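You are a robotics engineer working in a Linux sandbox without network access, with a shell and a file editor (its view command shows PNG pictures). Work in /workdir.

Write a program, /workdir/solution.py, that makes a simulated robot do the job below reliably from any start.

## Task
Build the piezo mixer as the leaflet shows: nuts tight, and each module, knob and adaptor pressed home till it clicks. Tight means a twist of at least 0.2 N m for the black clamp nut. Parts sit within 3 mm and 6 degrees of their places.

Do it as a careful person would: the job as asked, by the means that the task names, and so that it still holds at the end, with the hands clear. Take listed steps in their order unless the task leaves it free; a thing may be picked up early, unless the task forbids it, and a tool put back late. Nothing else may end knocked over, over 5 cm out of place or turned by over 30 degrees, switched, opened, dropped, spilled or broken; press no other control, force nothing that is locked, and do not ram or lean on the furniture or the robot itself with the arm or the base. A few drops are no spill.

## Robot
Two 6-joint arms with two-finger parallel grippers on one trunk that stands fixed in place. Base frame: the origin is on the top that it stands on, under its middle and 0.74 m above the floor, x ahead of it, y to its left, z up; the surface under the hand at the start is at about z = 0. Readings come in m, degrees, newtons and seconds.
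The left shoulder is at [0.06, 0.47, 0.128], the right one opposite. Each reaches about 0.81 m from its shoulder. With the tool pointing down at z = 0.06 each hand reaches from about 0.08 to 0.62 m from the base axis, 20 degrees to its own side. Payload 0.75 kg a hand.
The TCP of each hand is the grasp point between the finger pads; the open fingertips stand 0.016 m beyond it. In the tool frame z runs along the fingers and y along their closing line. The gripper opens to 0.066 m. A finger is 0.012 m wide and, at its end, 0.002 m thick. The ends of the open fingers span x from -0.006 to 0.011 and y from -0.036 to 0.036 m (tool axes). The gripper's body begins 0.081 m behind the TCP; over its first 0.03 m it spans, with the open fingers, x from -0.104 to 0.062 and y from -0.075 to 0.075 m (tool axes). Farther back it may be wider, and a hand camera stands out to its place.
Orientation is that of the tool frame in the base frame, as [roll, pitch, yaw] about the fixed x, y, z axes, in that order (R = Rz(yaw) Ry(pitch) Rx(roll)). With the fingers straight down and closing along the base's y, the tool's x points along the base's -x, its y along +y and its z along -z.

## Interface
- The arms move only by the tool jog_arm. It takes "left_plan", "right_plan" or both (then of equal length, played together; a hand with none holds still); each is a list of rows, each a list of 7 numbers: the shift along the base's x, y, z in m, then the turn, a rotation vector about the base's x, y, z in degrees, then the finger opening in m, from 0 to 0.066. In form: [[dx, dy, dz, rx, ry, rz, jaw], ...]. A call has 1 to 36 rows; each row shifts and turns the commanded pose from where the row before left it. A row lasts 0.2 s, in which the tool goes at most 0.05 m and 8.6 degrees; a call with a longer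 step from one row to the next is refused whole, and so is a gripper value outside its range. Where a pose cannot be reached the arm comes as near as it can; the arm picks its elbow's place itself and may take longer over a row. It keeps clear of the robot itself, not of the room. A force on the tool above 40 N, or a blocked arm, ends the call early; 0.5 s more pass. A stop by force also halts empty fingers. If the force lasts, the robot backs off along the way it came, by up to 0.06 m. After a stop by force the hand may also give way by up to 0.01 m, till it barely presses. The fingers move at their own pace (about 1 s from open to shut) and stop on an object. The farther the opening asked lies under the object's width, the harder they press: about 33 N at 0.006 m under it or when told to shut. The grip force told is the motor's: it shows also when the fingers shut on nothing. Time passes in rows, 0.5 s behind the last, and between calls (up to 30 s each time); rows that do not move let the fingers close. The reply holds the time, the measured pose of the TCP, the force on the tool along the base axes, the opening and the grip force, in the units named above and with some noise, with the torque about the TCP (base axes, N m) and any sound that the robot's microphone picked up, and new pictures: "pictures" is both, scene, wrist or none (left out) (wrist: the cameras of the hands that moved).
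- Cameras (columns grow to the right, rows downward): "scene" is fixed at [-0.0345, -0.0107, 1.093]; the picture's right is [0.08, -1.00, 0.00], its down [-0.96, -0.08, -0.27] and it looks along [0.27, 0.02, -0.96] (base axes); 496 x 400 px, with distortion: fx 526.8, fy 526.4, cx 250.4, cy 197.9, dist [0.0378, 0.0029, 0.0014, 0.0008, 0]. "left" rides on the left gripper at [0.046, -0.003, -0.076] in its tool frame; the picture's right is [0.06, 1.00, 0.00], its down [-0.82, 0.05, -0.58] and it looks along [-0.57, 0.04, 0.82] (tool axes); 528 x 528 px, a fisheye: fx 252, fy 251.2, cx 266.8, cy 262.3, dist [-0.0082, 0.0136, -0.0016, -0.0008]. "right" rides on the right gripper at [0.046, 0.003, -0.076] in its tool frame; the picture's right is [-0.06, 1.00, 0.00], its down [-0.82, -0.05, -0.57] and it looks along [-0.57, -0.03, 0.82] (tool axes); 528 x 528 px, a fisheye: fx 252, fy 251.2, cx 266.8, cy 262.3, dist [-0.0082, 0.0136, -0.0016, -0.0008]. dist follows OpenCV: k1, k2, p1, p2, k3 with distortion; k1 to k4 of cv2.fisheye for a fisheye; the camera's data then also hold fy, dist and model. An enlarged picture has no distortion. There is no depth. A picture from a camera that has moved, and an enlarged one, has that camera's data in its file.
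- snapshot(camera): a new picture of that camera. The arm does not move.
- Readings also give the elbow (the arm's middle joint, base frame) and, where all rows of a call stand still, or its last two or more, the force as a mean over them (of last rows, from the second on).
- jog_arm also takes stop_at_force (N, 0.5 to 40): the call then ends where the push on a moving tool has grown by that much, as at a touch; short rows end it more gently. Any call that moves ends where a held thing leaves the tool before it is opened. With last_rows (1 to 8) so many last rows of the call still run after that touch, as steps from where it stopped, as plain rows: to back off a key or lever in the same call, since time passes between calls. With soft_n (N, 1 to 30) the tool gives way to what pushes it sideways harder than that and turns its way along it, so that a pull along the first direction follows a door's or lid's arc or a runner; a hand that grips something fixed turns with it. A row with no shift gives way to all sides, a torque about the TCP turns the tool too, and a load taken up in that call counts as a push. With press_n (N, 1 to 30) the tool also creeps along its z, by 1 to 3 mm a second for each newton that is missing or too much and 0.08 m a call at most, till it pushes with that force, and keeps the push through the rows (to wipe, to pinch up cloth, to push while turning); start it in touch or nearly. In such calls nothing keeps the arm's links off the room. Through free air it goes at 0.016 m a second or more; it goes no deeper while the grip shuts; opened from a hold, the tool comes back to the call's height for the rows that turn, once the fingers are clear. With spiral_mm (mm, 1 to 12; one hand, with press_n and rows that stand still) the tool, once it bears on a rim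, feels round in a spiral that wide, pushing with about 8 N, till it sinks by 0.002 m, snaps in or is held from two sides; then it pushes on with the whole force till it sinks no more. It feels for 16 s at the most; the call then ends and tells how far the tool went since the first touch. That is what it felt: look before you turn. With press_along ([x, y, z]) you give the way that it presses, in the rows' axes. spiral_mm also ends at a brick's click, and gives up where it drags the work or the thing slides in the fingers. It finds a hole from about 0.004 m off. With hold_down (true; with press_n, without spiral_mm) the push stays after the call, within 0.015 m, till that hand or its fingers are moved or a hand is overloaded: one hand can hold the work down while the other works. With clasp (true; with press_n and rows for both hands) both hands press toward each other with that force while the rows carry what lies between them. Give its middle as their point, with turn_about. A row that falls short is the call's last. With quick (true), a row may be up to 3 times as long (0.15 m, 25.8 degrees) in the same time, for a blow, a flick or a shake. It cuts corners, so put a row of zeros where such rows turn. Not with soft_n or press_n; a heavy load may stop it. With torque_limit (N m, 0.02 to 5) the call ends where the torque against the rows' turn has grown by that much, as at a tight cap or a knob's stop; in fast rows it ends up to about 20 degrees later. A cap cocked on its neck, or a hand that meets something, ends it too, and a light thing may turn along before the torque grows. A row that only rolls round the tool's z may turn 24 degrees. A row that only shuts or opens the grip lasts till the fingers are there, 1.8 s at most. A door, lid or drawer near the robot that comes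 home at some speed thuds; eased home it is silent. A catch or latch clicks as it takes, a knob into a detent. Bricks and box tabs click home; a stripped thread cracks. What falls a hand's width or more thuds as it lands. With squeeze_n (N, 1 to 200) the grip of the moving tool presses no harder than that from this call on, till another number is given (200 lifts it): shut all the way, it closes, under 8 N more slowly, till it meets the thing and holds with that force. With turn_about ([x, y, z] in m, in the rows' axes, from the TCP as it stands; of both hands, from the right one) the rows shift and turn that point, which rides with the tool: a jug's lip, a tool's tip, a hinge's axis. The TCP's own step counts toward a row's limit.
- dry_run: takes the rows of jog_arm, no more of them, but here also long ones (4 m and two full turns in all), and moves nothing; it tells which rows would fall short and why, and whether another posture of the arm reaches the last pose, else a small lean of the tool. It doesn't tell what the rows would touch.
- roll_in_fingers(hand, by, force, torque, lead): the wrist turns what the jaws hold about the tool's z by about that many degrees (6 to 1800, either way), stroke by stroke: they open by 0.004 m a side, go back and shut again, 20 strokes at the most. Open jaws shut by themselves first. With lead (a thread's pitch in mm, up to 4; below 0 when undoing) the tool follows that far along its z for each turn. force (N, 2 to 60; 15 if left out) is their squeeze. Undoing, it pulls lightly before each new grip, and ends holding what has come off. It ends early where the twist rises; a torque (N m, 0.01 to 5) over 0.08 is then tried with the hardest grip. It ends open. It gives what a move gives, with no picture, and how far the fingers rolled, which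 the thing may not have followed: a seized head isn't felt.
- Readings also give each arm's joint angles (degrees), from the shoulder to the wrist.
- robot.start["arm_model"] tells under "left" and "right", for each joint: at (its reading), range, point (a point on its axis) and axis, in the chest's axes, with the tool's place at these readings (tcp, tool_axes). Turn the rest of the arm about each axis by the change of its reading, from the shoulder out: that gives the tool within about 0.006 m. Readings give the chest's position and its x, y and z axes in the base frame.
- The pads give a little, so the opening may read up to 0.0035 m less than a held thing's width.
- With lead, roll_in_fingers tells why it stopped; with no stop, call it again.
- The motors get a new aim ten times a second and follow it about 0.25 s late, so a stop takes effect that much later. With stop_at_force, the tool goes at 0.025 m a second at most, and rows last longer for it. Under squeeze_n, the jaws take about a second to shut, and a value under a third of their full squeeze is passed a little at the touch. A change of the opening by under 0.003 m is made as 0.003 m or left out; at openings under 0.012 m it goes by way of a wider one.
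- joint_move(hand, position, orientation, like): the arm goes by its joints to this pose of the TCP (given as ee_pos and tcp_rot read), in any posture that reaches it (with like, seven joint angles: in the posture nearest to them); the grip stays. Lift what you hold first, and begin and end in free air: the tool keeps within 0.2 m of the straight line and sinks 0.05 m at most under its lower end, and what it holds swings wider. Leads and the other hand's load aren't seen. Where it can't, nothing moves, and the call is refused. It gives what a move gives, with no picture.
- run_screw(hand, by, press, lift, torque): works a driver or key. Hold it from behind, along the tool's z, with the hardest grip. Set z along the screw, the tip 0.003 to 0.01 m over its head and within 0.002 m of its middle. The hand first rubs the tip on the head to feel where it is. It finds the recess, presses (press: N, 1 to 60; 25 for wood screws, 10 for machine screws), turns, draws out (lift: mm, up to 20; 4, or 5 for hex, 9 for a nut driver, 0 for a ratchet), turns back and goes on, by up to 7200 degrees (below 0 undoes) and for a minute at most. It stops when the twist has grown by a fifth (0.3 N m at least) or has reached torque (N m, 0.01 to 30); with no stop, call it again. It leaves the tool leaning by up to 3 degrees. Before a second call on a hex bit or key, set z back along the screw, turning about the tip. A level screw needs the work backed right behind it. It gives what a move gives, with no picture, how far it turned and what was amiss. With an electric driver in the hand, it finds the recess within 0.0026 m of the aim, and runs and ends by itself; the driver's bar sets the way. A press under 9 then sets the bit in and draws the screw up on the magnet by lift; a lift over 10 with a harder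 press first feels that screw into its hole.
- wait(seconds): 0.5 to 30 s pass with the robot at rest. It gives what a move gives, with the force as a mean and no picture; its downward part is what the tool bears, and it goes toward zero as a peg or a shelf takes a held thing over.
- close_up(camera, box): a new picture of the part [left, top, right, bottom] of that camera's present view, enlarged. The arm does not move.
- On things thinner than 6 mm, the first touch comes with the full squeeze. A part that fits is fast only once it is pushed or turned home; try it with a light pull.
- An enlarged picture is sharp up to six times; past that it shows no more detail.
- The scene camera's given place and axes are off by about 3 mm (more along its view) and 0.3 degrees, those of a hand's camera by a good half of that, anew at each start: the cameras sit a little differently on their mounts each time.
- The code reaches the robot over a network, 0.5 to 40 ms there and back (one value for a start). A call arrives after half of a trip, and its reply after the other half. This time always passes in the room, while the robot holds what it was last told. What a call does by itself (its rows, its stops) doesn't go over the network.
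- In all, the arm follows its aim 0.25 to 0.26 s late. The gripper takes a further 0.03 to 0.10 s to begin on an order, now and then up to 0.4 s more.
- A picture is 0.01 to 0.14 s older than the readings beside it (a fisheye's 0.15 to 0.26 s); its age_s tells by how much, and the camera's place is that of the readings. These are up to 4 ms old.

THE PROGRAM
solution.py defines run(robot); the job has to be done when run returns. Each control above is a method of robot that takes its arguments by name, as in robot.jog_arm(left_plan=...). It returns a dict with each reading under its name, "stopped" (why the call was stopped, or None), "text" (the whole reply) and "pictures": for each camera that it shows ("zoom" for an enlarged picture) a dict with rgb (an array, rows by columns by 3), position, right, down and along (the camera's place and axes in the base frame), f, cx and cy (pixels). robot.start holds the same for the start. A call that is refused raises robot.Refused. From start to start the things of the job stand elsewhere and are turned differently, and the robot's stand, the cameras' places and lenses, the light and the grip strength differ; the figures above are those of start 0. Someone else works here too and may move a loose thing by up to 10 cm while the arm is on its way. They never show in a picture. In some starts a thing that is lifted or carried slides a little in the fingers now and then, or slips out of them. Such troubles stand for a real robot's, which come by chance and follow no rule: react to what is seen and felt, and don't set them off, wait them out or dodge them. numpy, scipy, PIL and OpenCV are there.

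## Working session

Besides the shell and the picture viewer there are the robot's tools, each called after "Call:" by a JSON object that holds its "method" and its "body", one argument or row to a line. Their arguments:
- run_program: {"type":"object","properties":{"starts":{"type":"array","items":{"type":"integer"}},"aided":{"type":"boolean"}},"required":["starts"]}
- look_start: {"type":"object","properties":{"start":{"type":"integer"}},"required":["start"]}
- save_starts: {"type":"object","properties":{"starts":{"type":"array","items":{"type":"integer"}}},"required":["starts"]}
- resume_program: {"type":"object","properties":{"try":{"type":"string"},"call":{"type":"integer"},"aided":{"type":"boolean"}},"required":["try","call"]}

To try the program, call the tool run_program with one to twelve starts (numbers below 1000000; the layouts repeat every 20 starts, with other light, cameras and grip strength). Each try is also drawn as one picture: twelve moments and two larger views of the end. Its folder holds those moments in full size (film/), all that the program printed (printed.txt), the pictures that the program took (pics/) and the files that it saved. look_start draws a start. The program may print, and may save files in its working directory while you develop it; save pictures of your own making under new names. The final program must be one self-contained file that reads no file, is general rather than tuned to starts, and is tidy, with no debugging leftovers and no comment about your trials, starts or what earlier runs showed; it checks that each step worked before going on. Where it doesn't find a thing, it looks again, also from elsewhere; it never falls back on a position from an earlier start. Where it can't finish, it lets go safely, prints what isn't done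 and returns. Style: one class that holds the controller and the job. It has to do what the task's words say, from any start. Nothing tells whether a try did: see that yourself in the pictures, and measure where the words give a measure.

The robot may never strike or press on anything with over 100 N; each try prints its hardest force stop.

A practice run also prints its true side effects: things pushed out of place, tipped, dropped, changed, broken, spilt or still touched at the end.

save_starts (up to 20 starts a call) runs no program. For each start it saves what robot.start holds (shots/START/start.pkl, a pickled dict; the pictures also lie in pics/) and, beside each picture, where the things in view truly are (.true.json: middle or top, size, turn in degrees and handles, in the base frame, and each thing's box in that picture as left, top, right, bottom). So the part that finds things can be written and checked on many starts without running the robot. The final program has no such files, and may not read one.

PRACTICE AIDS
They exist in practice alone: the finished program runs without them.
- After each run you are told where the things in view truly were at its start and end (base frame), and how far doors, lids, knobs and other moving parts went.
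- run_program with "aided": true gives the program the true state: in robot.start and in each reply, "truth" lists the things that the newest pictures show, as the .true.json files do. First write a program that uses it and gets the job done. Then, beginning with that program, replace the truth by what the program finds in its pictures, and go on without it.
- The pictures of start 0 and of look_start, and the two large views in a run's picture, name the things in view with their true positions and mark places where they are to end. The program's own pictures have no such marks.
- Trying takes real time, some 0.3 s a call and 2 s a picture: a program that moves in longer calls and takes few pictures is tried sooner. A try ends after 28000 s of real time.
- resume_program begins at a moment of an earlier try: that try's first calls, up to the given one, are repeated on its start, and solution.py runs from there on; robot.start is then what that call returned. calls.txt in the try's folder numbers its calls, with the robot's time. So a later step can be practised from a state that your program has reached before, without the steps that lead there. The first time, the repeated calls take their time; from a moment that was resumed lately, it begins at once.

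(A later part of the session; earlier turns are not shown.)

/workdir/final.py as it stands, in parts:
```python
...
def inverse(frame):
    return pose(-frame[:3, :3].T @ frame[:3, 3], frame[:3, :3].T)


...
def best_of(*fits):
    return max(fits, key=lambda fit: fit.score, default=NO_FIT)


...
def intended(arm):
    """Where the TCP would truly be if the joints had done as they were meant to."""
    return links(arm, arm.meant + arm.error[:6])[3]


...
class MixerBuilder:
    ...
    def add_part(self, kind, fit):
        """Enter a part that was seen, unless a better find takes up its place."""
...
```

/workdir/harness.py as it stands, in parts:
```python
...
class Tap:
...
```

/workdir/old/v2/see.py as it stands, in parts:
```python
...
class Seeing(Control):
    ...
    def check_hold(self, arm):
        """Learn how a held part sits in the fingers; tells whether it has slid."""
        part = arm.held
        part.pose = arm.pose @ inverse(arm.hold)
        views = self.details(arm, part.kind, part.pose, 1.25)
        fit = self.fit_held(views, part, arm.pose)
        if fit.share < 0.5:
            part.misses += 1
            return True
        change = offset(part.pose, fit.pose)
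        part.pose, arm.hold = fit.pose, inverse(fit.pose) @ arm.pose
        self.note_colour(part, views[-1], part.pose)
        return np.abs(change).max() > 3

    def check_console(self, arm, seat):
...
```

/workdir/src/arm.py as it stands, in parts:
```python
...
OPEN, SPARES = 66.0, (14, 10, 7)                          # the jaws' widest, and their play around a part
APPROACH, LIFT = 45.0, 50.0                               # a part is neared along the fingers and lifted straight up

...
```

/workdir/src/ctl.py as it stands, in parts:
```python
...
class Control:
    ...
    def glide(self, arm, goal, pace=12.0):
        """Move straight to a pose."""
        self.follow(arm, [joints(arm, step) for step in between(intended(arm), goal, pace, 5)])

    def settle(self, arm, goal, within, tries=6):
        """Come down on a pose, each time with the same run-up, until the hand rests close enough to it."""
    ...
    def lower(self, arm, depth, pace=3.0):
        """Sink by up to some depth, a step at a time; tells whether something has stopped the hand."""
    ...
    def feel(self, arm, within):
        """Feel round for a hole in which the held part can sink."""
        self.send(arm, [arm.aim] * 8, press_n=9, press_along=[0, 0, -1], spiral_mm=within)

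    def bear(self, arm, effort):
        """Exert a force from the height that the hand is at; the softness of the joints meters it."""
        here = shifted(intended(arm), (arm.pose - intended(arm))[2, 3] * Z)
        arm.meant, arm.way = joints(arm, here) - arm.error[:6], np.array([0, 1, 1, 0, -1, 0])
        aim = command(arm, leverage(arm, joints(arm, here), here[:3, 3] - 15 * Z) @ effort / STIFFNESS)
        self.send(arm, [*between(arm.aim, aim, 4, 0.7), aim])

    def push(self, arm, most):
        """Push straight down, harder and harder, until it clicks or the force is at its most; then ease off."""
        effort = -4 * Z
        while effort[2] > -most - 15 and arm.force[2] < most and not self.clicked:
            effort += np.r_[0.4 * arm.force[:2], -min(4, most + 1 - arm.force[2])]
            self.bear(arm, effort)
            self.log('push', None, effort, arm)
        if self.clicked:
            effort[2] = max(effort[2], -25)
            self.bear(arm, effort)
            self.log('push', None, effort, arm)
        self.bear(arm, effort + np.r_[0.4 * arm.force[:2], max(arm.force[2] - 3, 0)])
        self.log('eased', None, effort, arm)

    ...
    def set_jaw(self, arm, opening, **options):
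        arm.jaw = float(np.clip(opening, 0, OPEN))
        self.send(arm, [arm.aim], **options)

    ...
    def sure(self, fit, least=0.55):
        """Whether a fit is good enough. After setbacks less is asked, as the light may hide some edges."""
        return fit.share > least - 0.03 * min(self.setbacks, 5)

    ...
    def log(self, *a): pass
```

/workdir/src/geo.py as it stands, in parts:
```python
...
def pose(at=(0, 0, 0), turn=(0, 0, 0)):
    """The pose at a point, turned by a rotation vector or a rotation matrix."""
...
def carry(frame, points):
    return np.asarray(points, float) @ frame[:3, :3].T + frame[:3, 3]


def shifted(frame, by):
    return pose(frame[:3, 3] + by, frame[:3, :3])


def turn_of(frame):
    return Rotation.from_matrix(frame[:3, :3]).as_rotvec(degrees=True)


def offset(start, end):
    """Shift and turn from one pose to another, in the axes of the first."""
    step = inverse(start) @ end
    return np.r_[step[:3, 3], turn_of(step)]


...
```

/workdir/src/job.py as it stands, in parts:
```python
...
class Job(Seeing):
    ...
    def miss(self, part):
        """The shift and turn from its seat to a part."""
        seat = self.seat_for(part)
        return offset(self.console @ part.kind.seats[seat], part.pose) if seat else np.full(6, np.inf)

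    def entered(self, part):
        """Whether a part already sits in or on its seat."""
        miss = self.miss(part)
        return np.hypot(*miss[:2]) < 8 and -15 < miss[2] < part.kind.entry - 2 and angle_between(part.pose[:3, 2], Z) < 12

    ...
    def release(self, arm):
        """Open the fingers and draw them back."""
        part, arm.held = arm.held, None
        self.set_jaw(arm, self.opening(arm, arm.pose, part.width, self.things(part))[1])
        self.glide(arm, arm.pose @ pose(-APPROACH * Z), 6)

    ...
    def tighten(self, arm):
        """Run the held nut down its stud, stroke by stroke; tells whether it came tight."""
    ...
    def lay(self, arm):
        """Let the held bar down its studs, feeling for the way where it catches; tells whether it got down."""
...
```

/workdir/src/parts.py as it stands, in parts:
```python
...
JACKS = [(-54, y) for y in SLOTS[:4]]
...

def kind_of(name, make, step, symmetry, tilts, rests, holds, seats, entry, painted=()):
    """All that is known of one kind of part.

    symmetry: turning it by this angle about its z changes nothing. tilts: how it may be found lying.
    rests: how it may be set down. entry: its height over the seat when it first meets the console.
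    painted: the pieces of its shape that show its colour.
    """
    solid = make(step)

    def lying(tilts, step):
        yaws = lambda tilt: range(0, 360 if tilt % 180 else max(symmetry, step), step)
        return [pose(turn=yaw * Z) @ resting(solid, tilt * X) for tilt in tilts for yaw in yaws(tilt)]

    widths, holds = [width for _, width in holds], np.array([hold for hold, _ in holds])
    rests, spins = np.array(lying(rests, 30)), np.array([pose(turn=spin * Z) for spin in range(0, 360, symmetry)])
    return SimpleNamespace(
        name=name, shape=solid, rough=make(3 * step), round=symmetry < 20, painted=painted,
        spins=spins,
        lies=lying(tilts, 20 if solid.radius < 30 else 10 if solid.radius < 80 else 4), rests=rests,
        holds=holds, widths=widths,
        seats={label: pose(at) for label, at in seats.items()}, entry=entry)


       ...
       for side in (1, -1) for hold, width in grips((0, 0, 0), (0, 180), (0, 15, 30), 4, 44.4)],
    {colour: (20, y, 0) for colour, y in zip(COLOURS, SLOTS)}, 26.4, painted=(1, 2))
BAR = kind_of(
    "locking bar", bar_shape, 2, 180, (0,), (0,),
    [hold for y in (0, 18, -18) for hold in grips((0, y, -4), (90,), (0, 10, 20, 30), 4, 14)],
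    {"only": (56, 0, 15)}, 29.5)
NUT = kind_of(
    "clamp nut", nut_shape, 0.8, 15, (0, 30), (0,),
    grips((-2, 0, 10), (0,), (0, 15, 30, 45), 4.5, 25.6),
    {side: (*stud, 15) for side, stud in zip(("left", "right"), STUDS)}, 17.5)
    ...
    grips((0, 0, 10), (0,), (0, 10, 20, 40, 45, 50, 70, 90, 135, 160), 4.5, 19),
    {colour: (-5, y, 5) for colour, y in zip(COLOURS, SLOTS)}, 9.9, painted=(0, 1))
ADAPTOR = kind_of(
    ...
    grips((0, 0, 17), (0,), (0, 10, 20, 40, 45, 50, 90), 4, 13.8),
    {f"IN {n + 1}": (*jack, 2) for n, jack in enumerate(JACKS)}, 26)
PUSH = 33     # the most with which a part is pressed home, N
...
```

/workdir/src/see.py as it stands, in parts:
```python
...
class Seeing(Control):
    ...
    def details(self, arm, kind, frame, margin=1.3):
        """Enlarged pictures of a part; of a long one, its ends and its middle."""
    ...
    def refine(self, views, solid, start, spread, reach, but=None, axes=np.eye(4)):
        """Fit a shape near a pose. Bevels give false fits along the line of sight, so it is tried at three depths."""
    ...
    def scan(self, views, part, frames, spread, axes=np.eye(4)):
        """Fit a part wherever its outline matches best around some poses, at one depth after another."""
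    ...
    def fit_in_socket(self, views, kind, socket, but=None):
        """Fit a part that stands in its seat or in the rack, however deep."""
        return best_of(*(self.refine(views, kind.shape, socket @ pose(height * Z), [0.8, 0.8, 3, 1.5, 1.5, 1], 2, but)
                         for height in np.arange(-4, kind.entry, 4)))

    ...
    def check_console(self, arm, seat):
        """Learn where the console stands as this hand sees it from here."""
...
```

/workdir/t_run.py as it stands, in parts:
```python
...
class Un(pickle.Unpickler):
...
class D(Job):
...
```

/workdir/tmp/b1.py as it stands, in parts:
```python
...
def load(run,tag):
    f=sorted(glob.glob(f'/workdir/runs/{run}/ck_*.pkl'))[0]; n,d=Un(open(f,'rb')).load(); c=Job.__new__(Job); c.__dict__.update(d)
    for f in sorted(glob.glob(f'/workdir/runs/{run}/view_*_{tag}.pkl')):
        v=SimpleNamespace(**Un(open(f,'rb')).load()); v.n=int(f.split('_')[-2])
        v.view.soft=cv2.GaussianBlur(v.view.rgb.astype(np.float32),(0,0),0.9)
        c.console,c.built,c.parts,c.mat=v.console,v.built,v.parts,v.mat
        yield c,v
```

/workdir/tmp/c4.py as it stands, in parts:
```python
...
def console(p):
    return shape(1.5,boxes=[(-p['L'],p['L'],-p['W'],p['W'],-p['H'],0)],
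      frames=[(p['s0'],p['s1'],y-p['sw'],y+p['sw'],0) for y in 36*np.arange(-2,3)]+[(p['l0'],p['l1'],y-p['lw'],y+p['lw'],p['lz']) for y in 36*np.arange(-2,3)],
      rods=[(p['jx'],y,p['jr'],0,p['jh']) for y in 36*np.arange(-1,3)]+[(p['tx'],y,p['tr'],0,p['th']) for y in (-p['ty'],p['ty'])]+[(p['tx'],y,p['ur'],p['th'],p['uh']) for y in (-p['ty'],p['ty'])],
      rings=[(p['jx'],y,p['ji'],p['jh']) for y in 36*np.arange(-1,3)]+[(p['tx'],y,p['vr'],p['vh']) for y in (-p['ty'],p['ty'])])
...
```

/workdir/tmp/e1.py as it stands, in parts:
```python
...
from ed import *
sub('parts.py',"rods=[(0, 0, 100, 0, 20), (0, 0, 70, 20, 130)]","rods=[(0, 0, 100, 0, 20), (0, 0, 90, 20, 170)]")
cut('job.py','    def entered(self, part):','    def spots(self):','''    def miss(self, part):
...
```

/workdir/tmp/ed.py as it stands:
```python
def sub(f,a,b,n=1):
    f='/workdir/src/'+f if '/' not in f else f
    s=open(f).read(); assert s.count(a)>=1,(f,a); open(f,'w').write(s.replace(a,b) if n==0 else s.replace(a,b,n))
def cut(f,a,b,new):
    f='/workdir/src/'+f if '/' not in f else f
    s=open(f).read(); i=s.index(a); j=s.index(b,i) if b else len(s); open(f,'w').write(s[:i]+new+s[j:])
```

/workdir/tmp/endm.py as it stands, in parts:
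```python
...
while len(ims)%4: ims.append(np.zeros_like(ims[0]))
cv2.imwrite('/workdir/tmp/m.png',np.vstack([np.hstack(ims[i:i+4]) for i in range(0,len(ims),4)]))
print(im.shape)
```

```bash
cd /workdir && sed -n '/^\[1150\] socket/,$p' runs/044_start313/log.txt | grep -v "checkpoint\|socket\|^\[[0-9]*\] console" | cut -c1-150 | head -60; echo ....; grep -n -B4 -A8 "no free way" runs/044_start315/log.txt | grep -v checkpoint | cut -c1-170 | head -40
```

```text
[1165] hunt  0.00/0  d 
[1170] look [169. 204.   9.] adap 0.21/1 [156.4 240.4  23.4] tilt 110 yaw 6
[1173] look [439.  33.   9.] adap 0.30/5 [436.2  32.2  20.9] tilt 79 yaw 94
[1175] look [269. -42.  47.] adap 0.38/9 [270.6 -56.5  49.3] tilt 89 yaw 48
[1177] look [269.  -3.  47.] adap 0.30/5 [293.6 -12.   59.8] tilt 96 yaw 179
[1182] look [269. -81.  72.] adap 0.44/15 [291.9 -66.9  92.4] tilt 96 yaw 2
[1184] look [308. -42.  47.] adap 0.36/8 [303.8 -21.7  50.9] tilt 94 yaw -180
[1186] look [308.  -3.  47.] adap 0.34/7 [289.6 -23.1  68.8] tilt 76 yaw -177
[1188] look [308. -81.  47.] adap 0.39/8 [308.9 -93.6  51.3] tilt 89 yaw -179
[1190] look [230. -42.   9.] adap 0.64/8 [255.2 -45.4  16. ] tilt 90 yaw -179
[1192] look [230. -42.   9.] adap 0.21/1 [213.6 -38.3  15.9] tilt 89 yaw -89
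[1192] both adaptor [0.   0.58] [0, 7] [255.13 -44.22  16.23] 0.01
[1194] look [230.  -3.   9.] adap 0.23/1 [214.    7.4  15.5] tilt 95 yaw -90
[1196] look [230. -81.   9.] adap 0.54/6 [255.  -52.9  16.1] tilt 90 yaw 0
[1198] look [230. -81.   9.] adap 0.34/3 [ 214.5 -126.3   15. ] tilt 85 yaw 93
[1198] both adaptor [0.57 0.59] [5, 8] [254.9  -53.24  16.43] 0.02
[1200] look [270. -69.  72.] adap 0.37/8 [301.4 -92.4  70. ] tilt 91 yaw -178
[1202] look [274. -42.  47.] adap 0.57/23 [270.3 -54.4  46.6] tilt 87 yaw 49
[1204] look [274. -42.  47.] adap 0.75/73 [270.1 -55.   48.2] tilt 89 yaw 51
[1204] both adaptor [0.75 0.65] [72, 22] [270.57 -54.84  45.72] 0.03
[1204] both adaptor [0.74 0.68] [66, 34] [271.14 -54.57  44.68] 0.03
[1206] look [270.  34.  46.] adap 0.46/16 [291.9  20.5  51.5] tilt 89 yaw 1
[1208] look [270.  -1.  47.] adap 0.35/6 [289.9 -16.6  56.2] tilt 85 yaw 1
[1213] look [378.  53.  59.] adap 0.26/2 [364.6  18.6  56.4] tilt 102 yaw 100
[1218] look [ 389. -131.   60.] adap 0.23/1 [ 373.2 -118.3   57. ] tilt 76 yaw -173
[1220] look [ 375. -125.   51.] adap 0.44/9 [ 370.3 -126.7   50.1] tilt 91 yaw 1
[1222] look [305.  13.  47.] adap 0.33/6 [304.2  14.1  51.3] tilt 85 yaw -177
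[1224] look [307. -96.  47.] adap 0.39/8 [309.6 -94.7  51.3] tilt 91 yaw 1
[1226] look [258. -40.  45.] adap 0.48/18 [269.3 -56.1  49.7] tilt 91 yaw 50
[1228] look [ 366. -107.   63.] adap 0.36/5 [346.7 -87.9  52.7] tilt 73 yaw 91
[1230] look [ 344. -111.   54.] adap 0.39/7 [ 367.8 -119.9   55.6] tilt 86 yaw -90
[1232] look [307. -18.  47.] adap 0.36/8 [303.2 -19.8  53.1] tilt 86 yaw -178
[1234] look [296. -82.  45.] adap 0.36/6 [281.7 -65.3  50.2] tilt 93 yaw -132
[1239] look [382.  66.  75.] adap 0.39/10 [374.4  44.1  79.5] tilt 87 yaw -91
[1244] look [ 374. -100.   47.] adap 0.29/3 [ 401.4 -117.8   50.5] tilt 88 yaw -180
[1246] look [364.  -4.  63.] adap 0.53/9 [347.1  21.9  48.7] tilt 77 yaw 89
[1248] look [364.  -4.  63.] adap 0.34/5 [338.7  11.   50.6] tilt 89 yaw 89
[1248] both adaptor [0.57 0.44] [12, 6] [350.39  21.76  49.81] 0.2
[1250] look [373.  17.  47.] adap 0.22/1 [354.3 -10.1  47.5] tilt 77 yaw 172
[1252] look [364.  29.  62.] adap 0.47/4 [383.9  26.5  54.2] tilt 91 yaw 1
[1254] look [342.  37.  59.] adap 0.36/5 [369.6  22.1  51.4] tilt 87 yaw -88
[1256] look [307. -61.  47.] adap 0.43/10 [308.6 -92.8  53.5] tilt 93 yaw 180
[1258] look [ 312. -110.   66.] adap 0.36/8 [303.6 -83.2  53.3] tilt 91 yaw -2
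[1260] look [ 386. -146.   74.] adap 0.36/8 [ 365.3 -131.7   73.9] tilt 100 yaw 180
[1262] look [308.  45.  47.] adap 0.40/9 [296.1  13.2  77.3] tilt 88 yaw -178
[1264] look [ 307. -123.   47.] adap 0.37/7 [ 320.1 -105.6   78.8] tilt 105 yaw -87
[1269] look [372.  50.  47.] adap 0.29/4 [348.7  38.2  85.1] tilt 88 yaw 98
[1271] look [343.   2.  57.] adap 0.35/7 [330.5  12.1  56.6] tilt 96 yaw 88
[1273] look [373. -15.  47.] adap 0.37/4 [347.9 -11.3  55.5] tilt 80 yaw -102
[1278] look [364. -71.  63.] adap 0.42/7 [350.4 -50.9  50.9] tilt 73 yaw 89
[1281] hunt  0.00/0  d 
[1283] look [ 345. -391.    0.] adap 0.19/1 [ 371.  -382.8   10.3] tilt 84 yaw 85
[1285] look [ 468. -374.   10.] adap 0.31/5 [ 470.8 -344.2   11.4] tilt 100 yaw 2
[1289] hunt  0.00/0  d 
[1291] look [ 159. -372.    9.] adap 0.22/2 [ 150.4 -350.1    4.9] tilt 93 yaw -179
[1295] hunt  0.00/0  d 
[1297] look [ 466. -107.    9.] adap 0.25/2 [ 480.2 -114.8   17.3] tilt 84 yaw -2
[1299] look [ 432. -108.    9.] adap 0.27/3 [ 433.3 -111.3   16.5] tilt 80 yaw 90
[1304] hunt  0.00/0  d 
[1307] look [166. 262.   9.] adap 0.25/2 [161.3 253.9  18.1] tilt 96 yaw 172
....
262-[408] shut [-0.82 -0.4   0.2  -0.42 -0.08  0.3 ] F [-1.2 -2.9  0. ] gap 23.2
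263-[410] held white module 0.73/69 [225.3 184.9  73.6] tilt 81 yaw -180 d [ 0.63 -1.01 -0.37 -3.07  0.16 -0.29] 0.73/69 0.75/73
265-[410] move white module right w23.6 tilt 33->48 cost 26 [  53.5 -168.6   26.4] tilt 0 yaw -30
266:Trying again: the right hand has no free way.
268-[410] move white module right w23.6 tilt 33->48 cost 26 [  53.5 -169.1   26.4] tilt 0 yaw 30
269:Trying again: the right hand has no free way.
271-[410] move white module right w23.6 tilt 33->48 cost 26 [ 54.3 -98.6  26.3] tilt 0 yaw -30
272:Trying again: the right hand has no free way.
274-[410] move white module right w23.6 tilt 33->48 cost 26 [ 218.4 -170.8   35.5] tilt 0 yaw 0
275-[414] held white module 0.77/81 [ 216.7 -170.8   86. ] tilt 1 yaw 0 d [-1.86  0.34  0.01  1.83  0.03  0.21] 0.77/81 0.68/62
276-[422] down [ 218.6  -171.27   35.42] F [2.4 3.  4.9] gap 23.2
278-[424] move white module right w23.6 tilt 0->1 cost 12 white
279-[428] near white module 0.68/116 [ 217.3 -170.8   34.3] tilt 1 yaw -0 d [-1.32  0.47 -1.14 -1.09 -0.6   0.09]
280-[431] at [-0.51  0.05  0.46 -0.22  0.2   0.04] F [0.6 0.1 2.5] gap 38.0
```

```bash
cd /workdir && sed -n 1,75p src/job.py
```

```text
from see import *
#--
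class Job(Seeing):

    # ------------------------------------------------------------ planning

    def seat_for(self, part):
        """The name of the empty seat that a part belongs in, if there is one."""
        seats = self.unfilled[part.kind.name]
        if part.kind.painted:
            return colour_of(part.tint) if colour_of(part.tint) in seats else None
        return min(seats, key=lambda name: np.linalg.norm((self.console @ seats[name] - part.pose)[:2, 3]), default=None)

    def needed(self, kind):
        return [part for part in self.parts if part.kind is kind and self.seat_for(part)]

    def lacking(self, kind):
        """Whether no part is known for one of the empty seats."""
        found = self.needed(kind)
        return len({self.seat_for(part) for part in found} if kind.painted else found) < len(self.unfilled[kind.name])

    def miss(self, part):
        """The shift and turn from its seat to a part."""
        seat = self.seat_for(part)
        return offset(self.console @ part.kind.seats[seat], part.pose) if seat else np.full(6, np.inf)

    def entered(self, part):
        """Whether a part already sits in or on its seat."""
        miss = self.miss(part)
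        return np.hypot(*miss[:2]) < 8 and -15 < miss[2] < part.kind.entry - 2 and angle_between(part.pose[:3, 2], Z) < 12

    def spots(self):
        """Level places at which a part may be set down."""
        on_mat = [(x, y * side, 0) for side in (1, -1) for x, y in (
            (-112, 125), (-112, 170), (-112, 225), (-50, 180), (-50, 250), (15, 190), (15, 260), (80, 200), (80, 270))]
        on_table = [(-215, y, -MAT_TOP) for y in (0, 50, -50, 110, -110, 180, -180)]
        return carry(self.mat, on_mat + on_table)

    def opening(self, arm, tool, width, things):
        """The room that the fingers have on their way to and from a grip, and the opening that leaves them most."""
        best = -np.inf, OPEN
        nears = tool, shifted(tool, 25 * Z), *(tool @ pose(-back * Z) for back in (12, 28, APPROACH))
        for spare in SPARES:
            if best[0] < spare / 2:
                best = max(best, (min(spare / 2, *(self.room(arm, near, things, width + spare) for near in nears)), width + spare))
        return best

    def plan(self, part):
        """The first move on the cheapest way of a part to its seat, by way of other resting places if need be.

        Costs are kept for each rest, spin of the part, arm and grip. They begin as a matter of reach;
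        room is checked only for those that the cheapest way would use, until one way has passed.
        """
        kind, arms, things = part.kind, list(self.arms.values()), self.things(part)
        if kind.round:
            part.pose = part.pose @ pose(turn=(heading(part.pose[2, :2]) - 90) * Z)
        holder = next((arm for arm in arms if arm.held is part), None)
        holds, widths = kind.holds, kind.widths
        if holder:
            holder.hold = inverse(part.pose) @ holder.pose
            holds, widths = np.array([holder.hold, *holds]), [part.width, *widths]
        seat = self.seat_for(part)
        rests = np.array([part.pose, self.console @ kind.seats[seat] if seat else part.pose,
                          *(shifted(rest, spot) for spot in self.spots() for rest in kind.rests)])
        tools = rests[:, None, None] @ kind.spins[:, None] @ holds
        cost = np.stack([strain(arm, tools) for arm in arms], axis=2)
        cost[1] += ((tilt_of(tools[1]) / (1 if kind is NUT else 8)) ** 2)[:, None]
        cost[2:] += np.where(rests[2:, 2, 2] > 0.9, 0, 5)[:, None, None, None]
        for arm, tool in self.failures:
            alike = np.abs(tools - tool)
            cost[:, :, int(arm is arms[1])] += 15 * ((alike[..., :3, 3] < 15).all(axis=-1)
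                                                     & (alike[..., :3, :3] < 0.4).all(axis=(-1, -2)))
        cramp = np.zeros(cost.shape)
        for grip, width in enumerate(widths):
            balls, rows = hand_balls(round(width + SPARES[0])), (kind.rests[:, None] @ kind.spins @ holds[grip])[..., 2, :]
```

```bash
cd /workdir && cp -r src old/src_v1 && sed -n '/def take/,/def regrip/p;/def lay/,/def recover/p' src/job.py; cat tmp/ed.py; cat t_slip.py
```

```text
    def take(self, kind):
        """Grip a part; it is lifted unless it already sits at its seat."""
        move, part = self.choose(kind)
        arm = move.arm
        self.log('move', None, move, part)
        self.attempt = arm, part.pose @ move.hold
        self.set_jaw(arm, self.opening(arm, part.pose @ move.hold, move.width, self.things(part))[1])
        self.travel(arm, part.pose @ move.hold @ pose(-APPROACH * Z))
        views = self.details(arm, kind, part.pose)
        fit = self.fit_near(views, part)
        self.log('near', views[-1], fit, part)
        if not self.sure(fit):
            self.lose(part)
            raise Setback(f"the {kind.name} is not where it had been")
        part.pose = fit.pose
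        self.note_colour(part, views[-1], part.pose)
        if np.hypot(*self.miss(part)[:2]) < 30:
            self.check_console(arm, kind.seats[self.seat_for(part)])
        tool = part.pose @ move.hold
        self.settle(arm, tool @ pose(-18 * Z), 0.8, 4)
        self.glide(arm, tool, 3)
        self.log('at', None, offset(tool, arm.pose), arm)
        if offset(arm.pose, tool)[2] > 3 and arm.force[2] > 8:
            self.lose(part)
            raise Setback(f"the fingers met something on their way to the {kind.name}")
        if offset(arm.pose, tool)[2] > 1.2:
            self.glide(arm, tool @ pose(offset(arm.pose, tool)[2] * Z), 3)
        self.relax(arm)
        self.set_jaw(arm, 0)
        self.log('shut', None, offset(tool, arm.pose), arm)
        if not -4 < arm.gap - move.width < 2 or offset(arm.pose, tool)[2] > 4:
            raise Setback(f"the fingers did not close well on the {kind.name}")
        grasped = inverse(arm.pose) @ part.pose
        off_centre = carry(grasped, carry(move.hold, (2.5, 0, 11)))[1]
        arm.held, arm.hold = part, inverse(shifted(grasped, -off_centre * Y))
        part.width, part.misses = move.width, 0
        if not self.entered(part) or part.pushes % 3 == 2 and kind is not NUT:
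            part.fast = False
            self.glide(arm, shifted(arm.pose, LIFT * Z), 5)
            self.check_hold(arm)
        return arm

    def release(self, arm):
        """Open the fingers and draw them back."""
        part, arm.held = arm.held, None
        self.set_jaw(arm, self.opening(arm, arm.pose, part.width, self.things(part))[1])
        self.glide(arm, arm.pose @ pose(-APPROACH * Z), 6)

    def set_down(self, arm, depth):
        """Lower the held part until something bears it, and let go."""
        self.lower(arm, depth)
        self.bear(arm, np.zeros(3))
        self.log('down', None, arm.held.pose[:3, 3], arm)
        self.release(arm)

    def deliver(self, arm):
        """Take the held part to its seat, or to a place from where it can be gripped better."""
        part, kind = arm.held, arm.held.kind
        if self.entered(part):
            return self.send_home(arm, self.seat_for(part))
        move = self.plan(part)
        if not move and part.misses:
            part.misses = 0
            move = self.plan(part)
        if not move:
            self.set_down(arm, part.pose[2, 3] + 10)
            self.lose(part)
            raise Setback(f"there was no good place for the {kind.name}")
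        self.log('move', None, move, part)
        self.attempt = arm, move.goal @ arm.hold
        self.travel(arm, shifted(move.goal, LIFT * Z) @ arm.hold)
        slide = self.check_hold(arm)
        if slide is None and move.seat:
            part.misses += 1
            raise Setback(f"the {kind.name} is not to be seen in the fingers")
        if slide and slide > 3:
            return None
        if not move.seat:
            self.settle(arm, shifted(move.goal, 12 * Z) @ arm.hold, 2, 2)
            return self.set_down(arm, 27)
        if self.seat_for(part) == move.seat or not kind.painted:
            self.check_console(arm, kind.seats[move.seat])
            self.enter(arm, move)
            self.send_home(arm, move.seat)

    def enter(self, arm, move):
        """Lower the held part into the mouth of its seat."""
        part, kind = arm.held, arm.held.kind
        seat = kind.seats[move.seat]
        spin = min(kind.spins, key=lambda spin: np.abs(offset(self.console @ seat @ spin, move.goal)[3:]).sum())
        over = lambda height: self.console @ seat @ pose(height * Z) @ spin @ arm.hold
        height = lambda: offset(self.console @ seat, part.pose)[2]
        self.settle(arm, over(kind.entry + 10), 1, 2)
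        self.check_hold(arm)
        self.check_console(arm, seat)
        self.settle(arm, over(kind.entry + 3.5), 0.35, 8)
        self.log('over', None, offset(over(kind.entry + 3.5), arm.pose), arm)
        self.clicked = False
        self.glide(arm, over(kind.entry - 5.5), 1.5)
        self.log('in', None, offset(over(kind.entry - 5.5), arm.pose), arm)
        if height() > kind.entry - 2.5:
            self.feel(arm, 3)
            self.log('spiral', None, offset(over(0), arm.pose), arm)
        part.fast = self.clicked
        if height() > kind.entry - 2.5 and not part.fast:
            part.misses += 1
            self.glide(arm, over(LIFT), 5)
            raise Setback(f"the {kind.name} did not go in")
        if angle_between(part.pose[:3, 2], Z) > 1.5 and not part.fast:
            self.glide(arm, pose(part.pose[:3, 3], (self.console @ spin)[:3, :3]) @ arm.hold, 1.5)
            self.log('upright', None, offset(over(0), arm.pose), arm)
        if height() > 12:
            self.glide(arm, shifted(intended(arm), (11 - height()) * Z), 2)
            self.log('deep', None, offset(over(11), arm.pose), arm)

    def regrip(self, arm, part):
    def lay(self, arm):
        """Let the held bar down its studs, feeling for the way where it catches; tells whether it got down."""
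        for attempt in range(3):
            if attempt:
                self.feel(arm, 2)
            self.lower(arm, 20)
            self.bear(arm, np.zeros(3))
            self.log('lay', None, self.miss(arm.held), arm)
            if self.miss(arm.held)[2] < 3:
                return True
        return False

    def send_home(self, arm, name):
        """Press, lay or screw the held part home, let go of it and see whether it sits right."""
        part, kind = arm.held, arm.held.kind
        seat = kind.seats[name]
        part.pushes += 1
        if kind is NUT:
            part.fast = self.tighten(arm)
        elif kind is BAR:
            part.fast = self.lay(arm)
        else:
            self.clicked = part.fast
            try:
                self.push(arm, PUSH)
            finally:
                part.fast = self.clicked
        self.log('home', None, offset(self.console @ seat, part.pose), arm, part.fast)
        self.release(arm)
        self.check_console(arm, seat)
        views = self.details(arm, kind, part.pose)
        fit = self.fit_in_socket(views, kind, self.console @ seat, part)
        miss = offset(self.console @ seat, fit.pose)
        self.log('seated', views[-1], fit, part, miss, part.tint)
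        if self.sure(fit):
            part.pose = fit.pose
            home = miss[2] < 2.5 if part.fast or kind is BAR else miss[2] < 1 and part.pushes > 1 and kind is not NUT
        else:
            home = part.fast
        if not home:
            raise Setback(f"the {kind.name} is not quite home")
        self.built = joined(self.built, moved(kind.rough, seat[:3, 3]))
        self.parts = [other for other in self.parts if other is not part]
        del self.unfilled[kind.name][name]
        self.setbacks, self.failures = 0, []

    def recover(self):
def sub(f,a,b,n=1):
    f='/workdir/src/'+f if '/' not in f else f
    s=open(f).read(); assert s.count(a)>=1,(f,a); open(f,'w').write(s.replace(a,b) if n==0 else s.replace(a,b,n))
def cut(f,a,b,new):
    f='/workdir/src/'+f if '/' not in f else f
    s=open(f).read(); i=s.index(a); j=s.index(b,i) if b else len(s); open(f,'w').write(s[:i]+new+s[j:])
from t_run import *
import job
ST=int(os.getcwd().split('start')[-1]) if 'start' in os.getcwd() else 0
class S(D):
    kind=None; drops=1
    def step(s,kind):
        if kind is not s.kind: return
        if kind is ADAPTOR and not hasattr(s,'rng'):
            for k in ('IN 3','IN 4'): s.unfilled['adaptor'].pop(k)
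            for p in [p for p in s.parts if p.kind is ADAPTOR][:0]: s.lose(p)
        if not hasattr(s,'rng'): s.rng=np.random.default_rng(ST); s.todo=s.drops
        super().step(kind)
    def check_hold(s,arm):
        if s.todo:
            s.todo-=1; part=arm.held
            if part.kind is ADAPTOR:   # the others are taken as used up
                s.unfilled['adaptor']=dict(ADAPTOR.seats)
            d=s.rng.normal(0,18,3)*(1,1,0); tw=s.rng.normal(0,1,3)*((3,14,6) if part.kind is BAR else (10,10,0))
            s.glide(arm,pose(arm.pose[:3,3]+d,pose(turn=tw)[:3,:3]@arm.pose[:3,:3]),6)
            arm.held=None; s.attempt=None; s.set_jaw(arm,OPEN); s.lose(part); print('DROP',d,tw)
            raise Setback('test drop')
        return super().check_hold(arm)
_run=run
def run(robot):
    S.kind=BAR
    _run(robot,S)
```

```bash
cd /workdir && cat > tmp/e_a.py <<'E'
import sys; sys.path.insert(0,'/workdir/tmp')
from ed import *
# geometry helper
sub('geo.py','''def turn_of(frame):''','''def upright(frame):
    """A pose that leans a little, set straight."""
    return pose(frame[:3, 3], np.degrees(np.cross(frame[:3, 2], Z))) @ pose(turn=frame[:3, :3])


def turn_of(frame):''')
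cut('ctl.py','    def push(self, arm, most):','        if self.clicked:','''    def push(self, arm, most, depth):
        """Push straight down, harder and harder, until it clicks or the force or depth is at its most; then ease off."""
        effort, floor = -4 * Z, arm.pose[2, 3] - depth
        while effort[2] > -most - 15 and arm.force[2] < most and arm.pose[2, 3] > floor and not self.clicked:
            effort += np.r_[0.4 * arm.force[:2], -min(4, most + 1 - arm.force[2])]
            self.bear(arm, effort)
            self.log('push', None, effort, arm)
''')
sub('job.py','''        if not self.entered(part) or part.pushes % 3 == 2 and kind is not NUT:
            part.fast = False
            self.glide(arm, shifted(arm.pose, LIFT * Z), 5)
''','''        if not self.entered(part) or kind is BAR or part.pushes % 3 == 2 and kind is not NUT:
            part.fast = False
            self.glide(arm, shifted(upright(part.pose) @ arm.hold if self.entered(part) else arm.pose, LIFT * Z), 5)
''')
sub('job.py','''        if height() > kind.entry - 2.5:
            self.feel(arm, 3)
            self.log('spiral', None, offset(over(0), arm.pose), arm)
''','''        if height() > kind.entry - 2.5 and kind is BAR:
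            self.push(arm, NUDGE, 5)
            self.log('nudge', None, offset(over(0), arm.pose), arm)
        elif height() > kind.entry - 2.5:
            self.feel(arm, 3)
            self.log('spiral', None, offset(over(0), arm.pose), arm)
''')
sub('job.py','''self.glide(arm, pose(part.pose[:3, 3], (self.console @ spin)[:3, :3]) @ arm.hold, 1.5)''','''self.glide(arm, upright(part.pose) @ arm.hold, 1.5)''')
cut('job.py','    def lay(self, arm):','        if not home:','''    def lay(self, arm):
        """Let the held bar down its studs, with a nudge where it catches."""
        for _ in range(2):
            self.lower(arm, 20)
            self.bear(arm, np.zeros(3))
            self.log('lay', None, self.miss(arm.held), arm)
            if self.miss(arm.held)[2] < 3:
                break
            self.push(arm, NUDGE, 5)

    def click_in(self, arm, part, way):
        """Push a part home over the way that it still has to go."""
        self.clicked = part.fast
        try:
            self.push(arm, PUSH, way + 3)
        finally:
            part.fast = self.clicked

    def press_top(self, arm, part):
        """Press a part home with the tips of the shut fingers, which cannot slide down its sides."""
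        opening, above = arm.jaw, intended(arm)
        tool = pose(carry(part.pose, part.kind.top), above[:3, :3]) @ pose((-2.5, 0, -16))
        self.set_jaw(arm, 0)
        self.settle(arm, shifted(tool, 7 * Z), 0.7, 4)
        self.lower(arm, 12)
        self.log('top', None, offset(tool, arm.pose), arm)
        self.click_in(arm, part, self.miss(part)[2] + (arm.pose - tool)[2, 3] + 3)
        self.log('pressed', None, offset(tool, arm.pose), arm, part.fast)
        self.glide(arm, above, 6)
        self.set_jaw(arm, opening)

    def inspect(self, arm, part, seat):
        """Look how a part sits in its seat; tells whether it was to be seen there."""
        self.check_console(arm, seat)
        views = self.details(arm, part.kind, part.pose)
        fit = self.fit_in_socket(views, part.kind, self.console @ seat, part)
        self.log('seated', views[-1], fit, part, offset(self.console @ seat, fit.pose), part.tint)
        if self.sure(fit):
            part.pose = fit.pose
        return self.sure(fit)

    def send_home(self, arm, name):
        """Press, lay or screw the held part home, let go of it and see whether it sits right."""
        part, kind = arm.held, arm.held.kind
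        seat = kind.seats[name]
        height = lambda: offset(self.console @ seat, part.pose)[2]
        part.pushes += 1
        if kind is NUT:
            part.fast = self.tighten(arm)
        elif kind is BAR:
            self.lay(arm)
        else:
            self.click_in(arm, part, height())
        self.log('home', None, offset(self.console @ seat, part.pose), arm, part.fast)
        self.release(arm)
        seen = self.inspect(arm, part, seat)
        if seen and kind.top and not part.fast:
            self.press_top(arm, part)
            seen = self.inspect(arm, part, seat)
        if not seen:
            home = part.fast
        elif part.fast or kind is BAR:
            home = height() < 2.5
        else:
            home = height() < 1 and part.pushes > 1 and kind is not NUT
''')
sub('parts.py','seats, entry, painted=()):','seats, entry, top=None, painted=()):')
sub('parts.py','    painted: the pieces of its shape that show its colour.','    top: where to press on it till it clicks. painted: the pieces of its shape that show its colour.')
sub('parts.py','for label, at in seats.items()}, entry=entry)','for label, at in seats.items()}, entry=entry, top=top)')
sub('parts.py','26.4, painted=(1, 2))','26.4, top=(8, 0, 18), painted=(1, 2))')
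sub('parts.py','9.9, painted=(0, 1))','9.9, top=(0, 0, 17.85), painted=(0, 1))')
sub('parts.py','enumerate(JACKS)}, 26)','enumerate(JACKS)}, 26, top=(0, 0, 34))')
E
python tmp/e_a.py; grep -n "PUSH = " -A3 src/*.py; grep -n "def check_hold" -A16 src/see.py; grep -n "def fit_held" -A16 src/see.py
```

```text
src/parts.py:171:PUSH = 33     # the most with which a part is pressed home, N
src/parts.py-172-TWIST = 0.3   # what a tight nut must withstand by the wrist's reading, N m
src/parts.py-173-STROKE = 320  # how far the wrist turns a nut with one grip
src/parts.py-174-STEPS = (MODULE, BAR, NUT, KNOB, ADAPTOR)
284:    def check_hold(self, arm):
285-        """Learn how a held part sits in the fingers; tells how far it has slid, or None if it is not to be seen."""
286-        part = arm.held
287-        views = self.details(arm, part.kind, part.pose, 1.25)
288-        fit = self.fit_held(views, part, arm.pose)
289-        if not self.sure(fit, 0.5):
290-            return None
291-        change = offset(part.pose, fit.pose)
292-        part.pose, arm.hold = fit.pose, inverse(fit.pose) @ arm.pose
293-        self.note_colour(part, views[-1], part.pose)
294-        return np.abs(change).max()
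295-
296-    def check_console(self, arm, seat):
297-        """Learn where the console stands as this hand sees it from here."""
298-        at = carry(self.console, seat[:3, 3] * (1, 1, 0))
299-        view = self.picture(arm, at + [(x, y, 0) for x in (-50, 50) for y in (-50, 50)], 1.0)
300-        around, start = moved(self.built, -seat[:3, 3]), self.console @ seat
271:    def fit_held(self, views, part, tool):
272-        """Fit a held part where it was in the fingers, or where it may have slid or swung between their pads."""
273-        solid, pads, down = part.kind.shape, tool @ pose(10 * Z), unit(tool[2, :3] * (-1, 0, -1))
274-        still = best_of(*(self.refine(views, solid, shifted(part.pose, side * tool[:3, 1]), [1, 0.7, 1, 0.4, 1, 0.4], 1.5,
275-                                      part, tool) for side in (0, -1.3, 1.3)))
276-        starts = [pads @ pose(slide * down, swing * Y) @ inverse(pads) @ still.pose
277-                  for slide, swing in ((0, 0), (4, 0), (8, 0), (3, 8), (3, -8))]
278-        loose = [4, 0.7, 4, 0.5, 8, 0.5]
279-        slid = best_of(*(self.refine(views, solid, start, loose, 2.5, part, tool) for start in starts),
280-                       self.scan(views, part, [part.pose], loose, tool))
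281-        self.log('held', views[-1], slid if slid.score > 1.15 * still.score else still, part, still, slid)
282-        return slid if slid.score > 1.15 * still.score else still
283-
284-    def check_hold(self, arm):
285-        """Learn how a held part sits in the fingers; tells how far it has slid, or None if it is not to be seen."""
286-        part = arm.held
287-        views = self.details(arm, part.kind, part.pose, 1.25)
```

```bash
cd /workdir && cat > tmp/e_b.py <<'E'
import sys; sys.path.insert(0,'/workdir/tmp')
from ed import *
sub('parts.py','''TWIST = 0.3 ''','''NUDGE = 15    # and with which the bar is helped over the tips of its studs
TWIST = 0.3 ''')
sub('see.py','''        loose = [4, 0.7, 4, 0.5, 8, 0.5]
        slid = best_of(*(self.refine(views, solid, start, loose, 2.5, part, tool) for start in starts),
                       self.scan(views, part, [part.pose], loose, tool))''','''        slid = best_of(*(self.refine(views, solid, start, PLAY, 2.5, part, tool) for start in starts),
                       self.scan(views, part, [part.pose], PLAY, tool))''')
sub('see.py','''        if not self.sure(fit, 0.5):
            return None
        change =''','''        if fit.share < 0.5:
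            views = self.details(arm, part.kind, part.pose, 2)
            far = self.scan(views, part, [shifted(part.pose, slide * arm.pose[:3, 2]) for slide in (-14, 14)], PLAY, arm.pose)
            self.log('far', views[-1], far, part)
            fit = far if far.share > 0.6 else fit
        if not self.sure(fit, 0.5):
            return None
        change =''')
sub('arm.py','''APPROACH, LIFT =''','''PLAY = (4, 0.7, 4, 0.5, 8, 0.5)                           # how a held part may shift and turn along the tool's axes
APPROACH, LIFT =''')
E
python tmp/e_b.py; grep -n "PLAY" src/*.py; cat > tmp/t_far.py <<'E'
import sys; sys.path.insert(0,'/workdir')
from t_run import *
for n in (1099,1101,1103,1105,1107,1111,1117):
    d=Un(open(f'/workdir/runs/044_start313/view_{n}_held.pkl','rb')).load()
    v=d['view']; v.soft=cv2.GaussianBlur(v.rgb.astype(np.float32),(0,0),0.9)
    j=Job.__new__(Job); j.console=d['console']; j.built=d['built']; j.parts=d['parts']; j.mat=d['mat']; j.rack=j.leaflet=None; j.arms={}
    part=d['part']; tool=v.others[0][1]
    t=time.time()
    far=j.scan([v],part,[shifted(part.pose,s*tool[:3,2]) for s in (-14,14)],PLAY,tool)
    print(n,f'{far.share:.2f}/{far.score:.0f}',offset(part.pose,far.pose), np.round((inverse(tool)@far.pose)[:3,3],1),round(time.time()-t,1))
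E
python tmp/t_far.py
```

```text
src/arm.py:10:PLAY = (4, 0.7, 4, 0.5, 8, 0.5)                           # how a held part may shift and turn along the tool's axes
src/see.py:278:        slid = best_of(*(self.refine(views, solid, start, PLAY, 2.5, part, tool) for start in starts),
src/see.py:279:                       self.scan(views, part, [part.pose], PLAY, tool))
src/see.py:290:            far = self.scan(views, part, [shifted(part.pose, slide * arm.pose[:3, 2]) for slide in (-14, 14)], PLAY, arm.pose)
1099 0.67/18 [-1.53 -2.38 18.77 -0.19 -0.08 -0.  ] [-4.2  1.2 15.4] 0.3
1101 0.63/16 [-1.29 -0.77 17.66  0.25 -0.34  0.  ] [-2.7  1.  16.5] 0.3
1103 0.68/20 [-2.5  -1.9  18.98 -0.24 -0.1  -0.  ] [-4.3  0.5 15.2] 0.3
1105 0.49/10 [ 0.04 -0.16 21.07 -0.09 -0.1  -0.  ] [-1.6  1.6 13. ] 0.3
1107 0.69/22 [ 0.73  0.85 20.94  0.3   1.08 -0.01] [-1.   0.6 13.1] 0.3
1111 0.65/29 [-0.98 -2.25 14.    0.05  0.27  0.  ] [-4.6  0.4 14.9] 0.3
1117 0.41/6 [ 1.88 -5.01 13.62 -0.84 -0.19  0.01] [-12.5  -0.3  24.2] 0.3
```

```bash
cd /workdir && cat > t_fix.py <<'E'
from t_run import *
import job
ST=int(os.getcwd().split('start')[-1]) if 'start' in os.getcwd() else 0
class B(D):
    sizes=(1.2,1.8,2.5,3.5,1.5,5)
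    def click_in(s,arm,part,way):
        if arm.held:   # weak grip push, so that the top press has to do it
            s.clicked=part.fast; s.push(arm,5,way+3); part.fast=s.clicked
        else: super().click_in(arm,part,way)
    def check_console(s,arm,seat):
        super().check_console(arm,seat)
        if getattr(s,'inject',None) is not None and sys._getframe(1).f_code.co_name=='enter':
            e=s.inject; s.inject=None
            s.console=s.console@seat@pose((e[0],e[1],0),e[2]*Z)@inverse(seat); print('INJECT',e)
    def step(s,kind):
        if kind is not BAR: return super().step(kind)
        rng=np.random.default_rng(ST)
        for k,size in enumerate(s.sizes):
            e=rng.normal(0,1,3); e=e*size/max(np.hypot(e[0]+e[2],e[1]),np.hypot(e[0]-e[2],e[1]))*(1,1,1/1.85)
            built=s.built; s.inject=e; n=s.robot.n; print('TRIAL',k,size)
            super().step(kind); print('RESULT',k,size,e,s.robot.n-n)
            if k<len(s.sizes)-1:
                s.built=built; s.unfilled[BAR.name]=dict(BAR.seats)
                s.add_part(BAR,SimpleNamespace(pose=s.console@BAR.seats['only'],score=300))
_run=run
def run(robot): _run(robot,B)
E
cat > solution.py <<'E'
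import sys; sys.path.insert(0,'/workdir')
from t_fix import *
D.stop_after=None; Tap.calls=1800; Tap.secs=4300
E
python -c "import solution"
```

```text
(no output)
```

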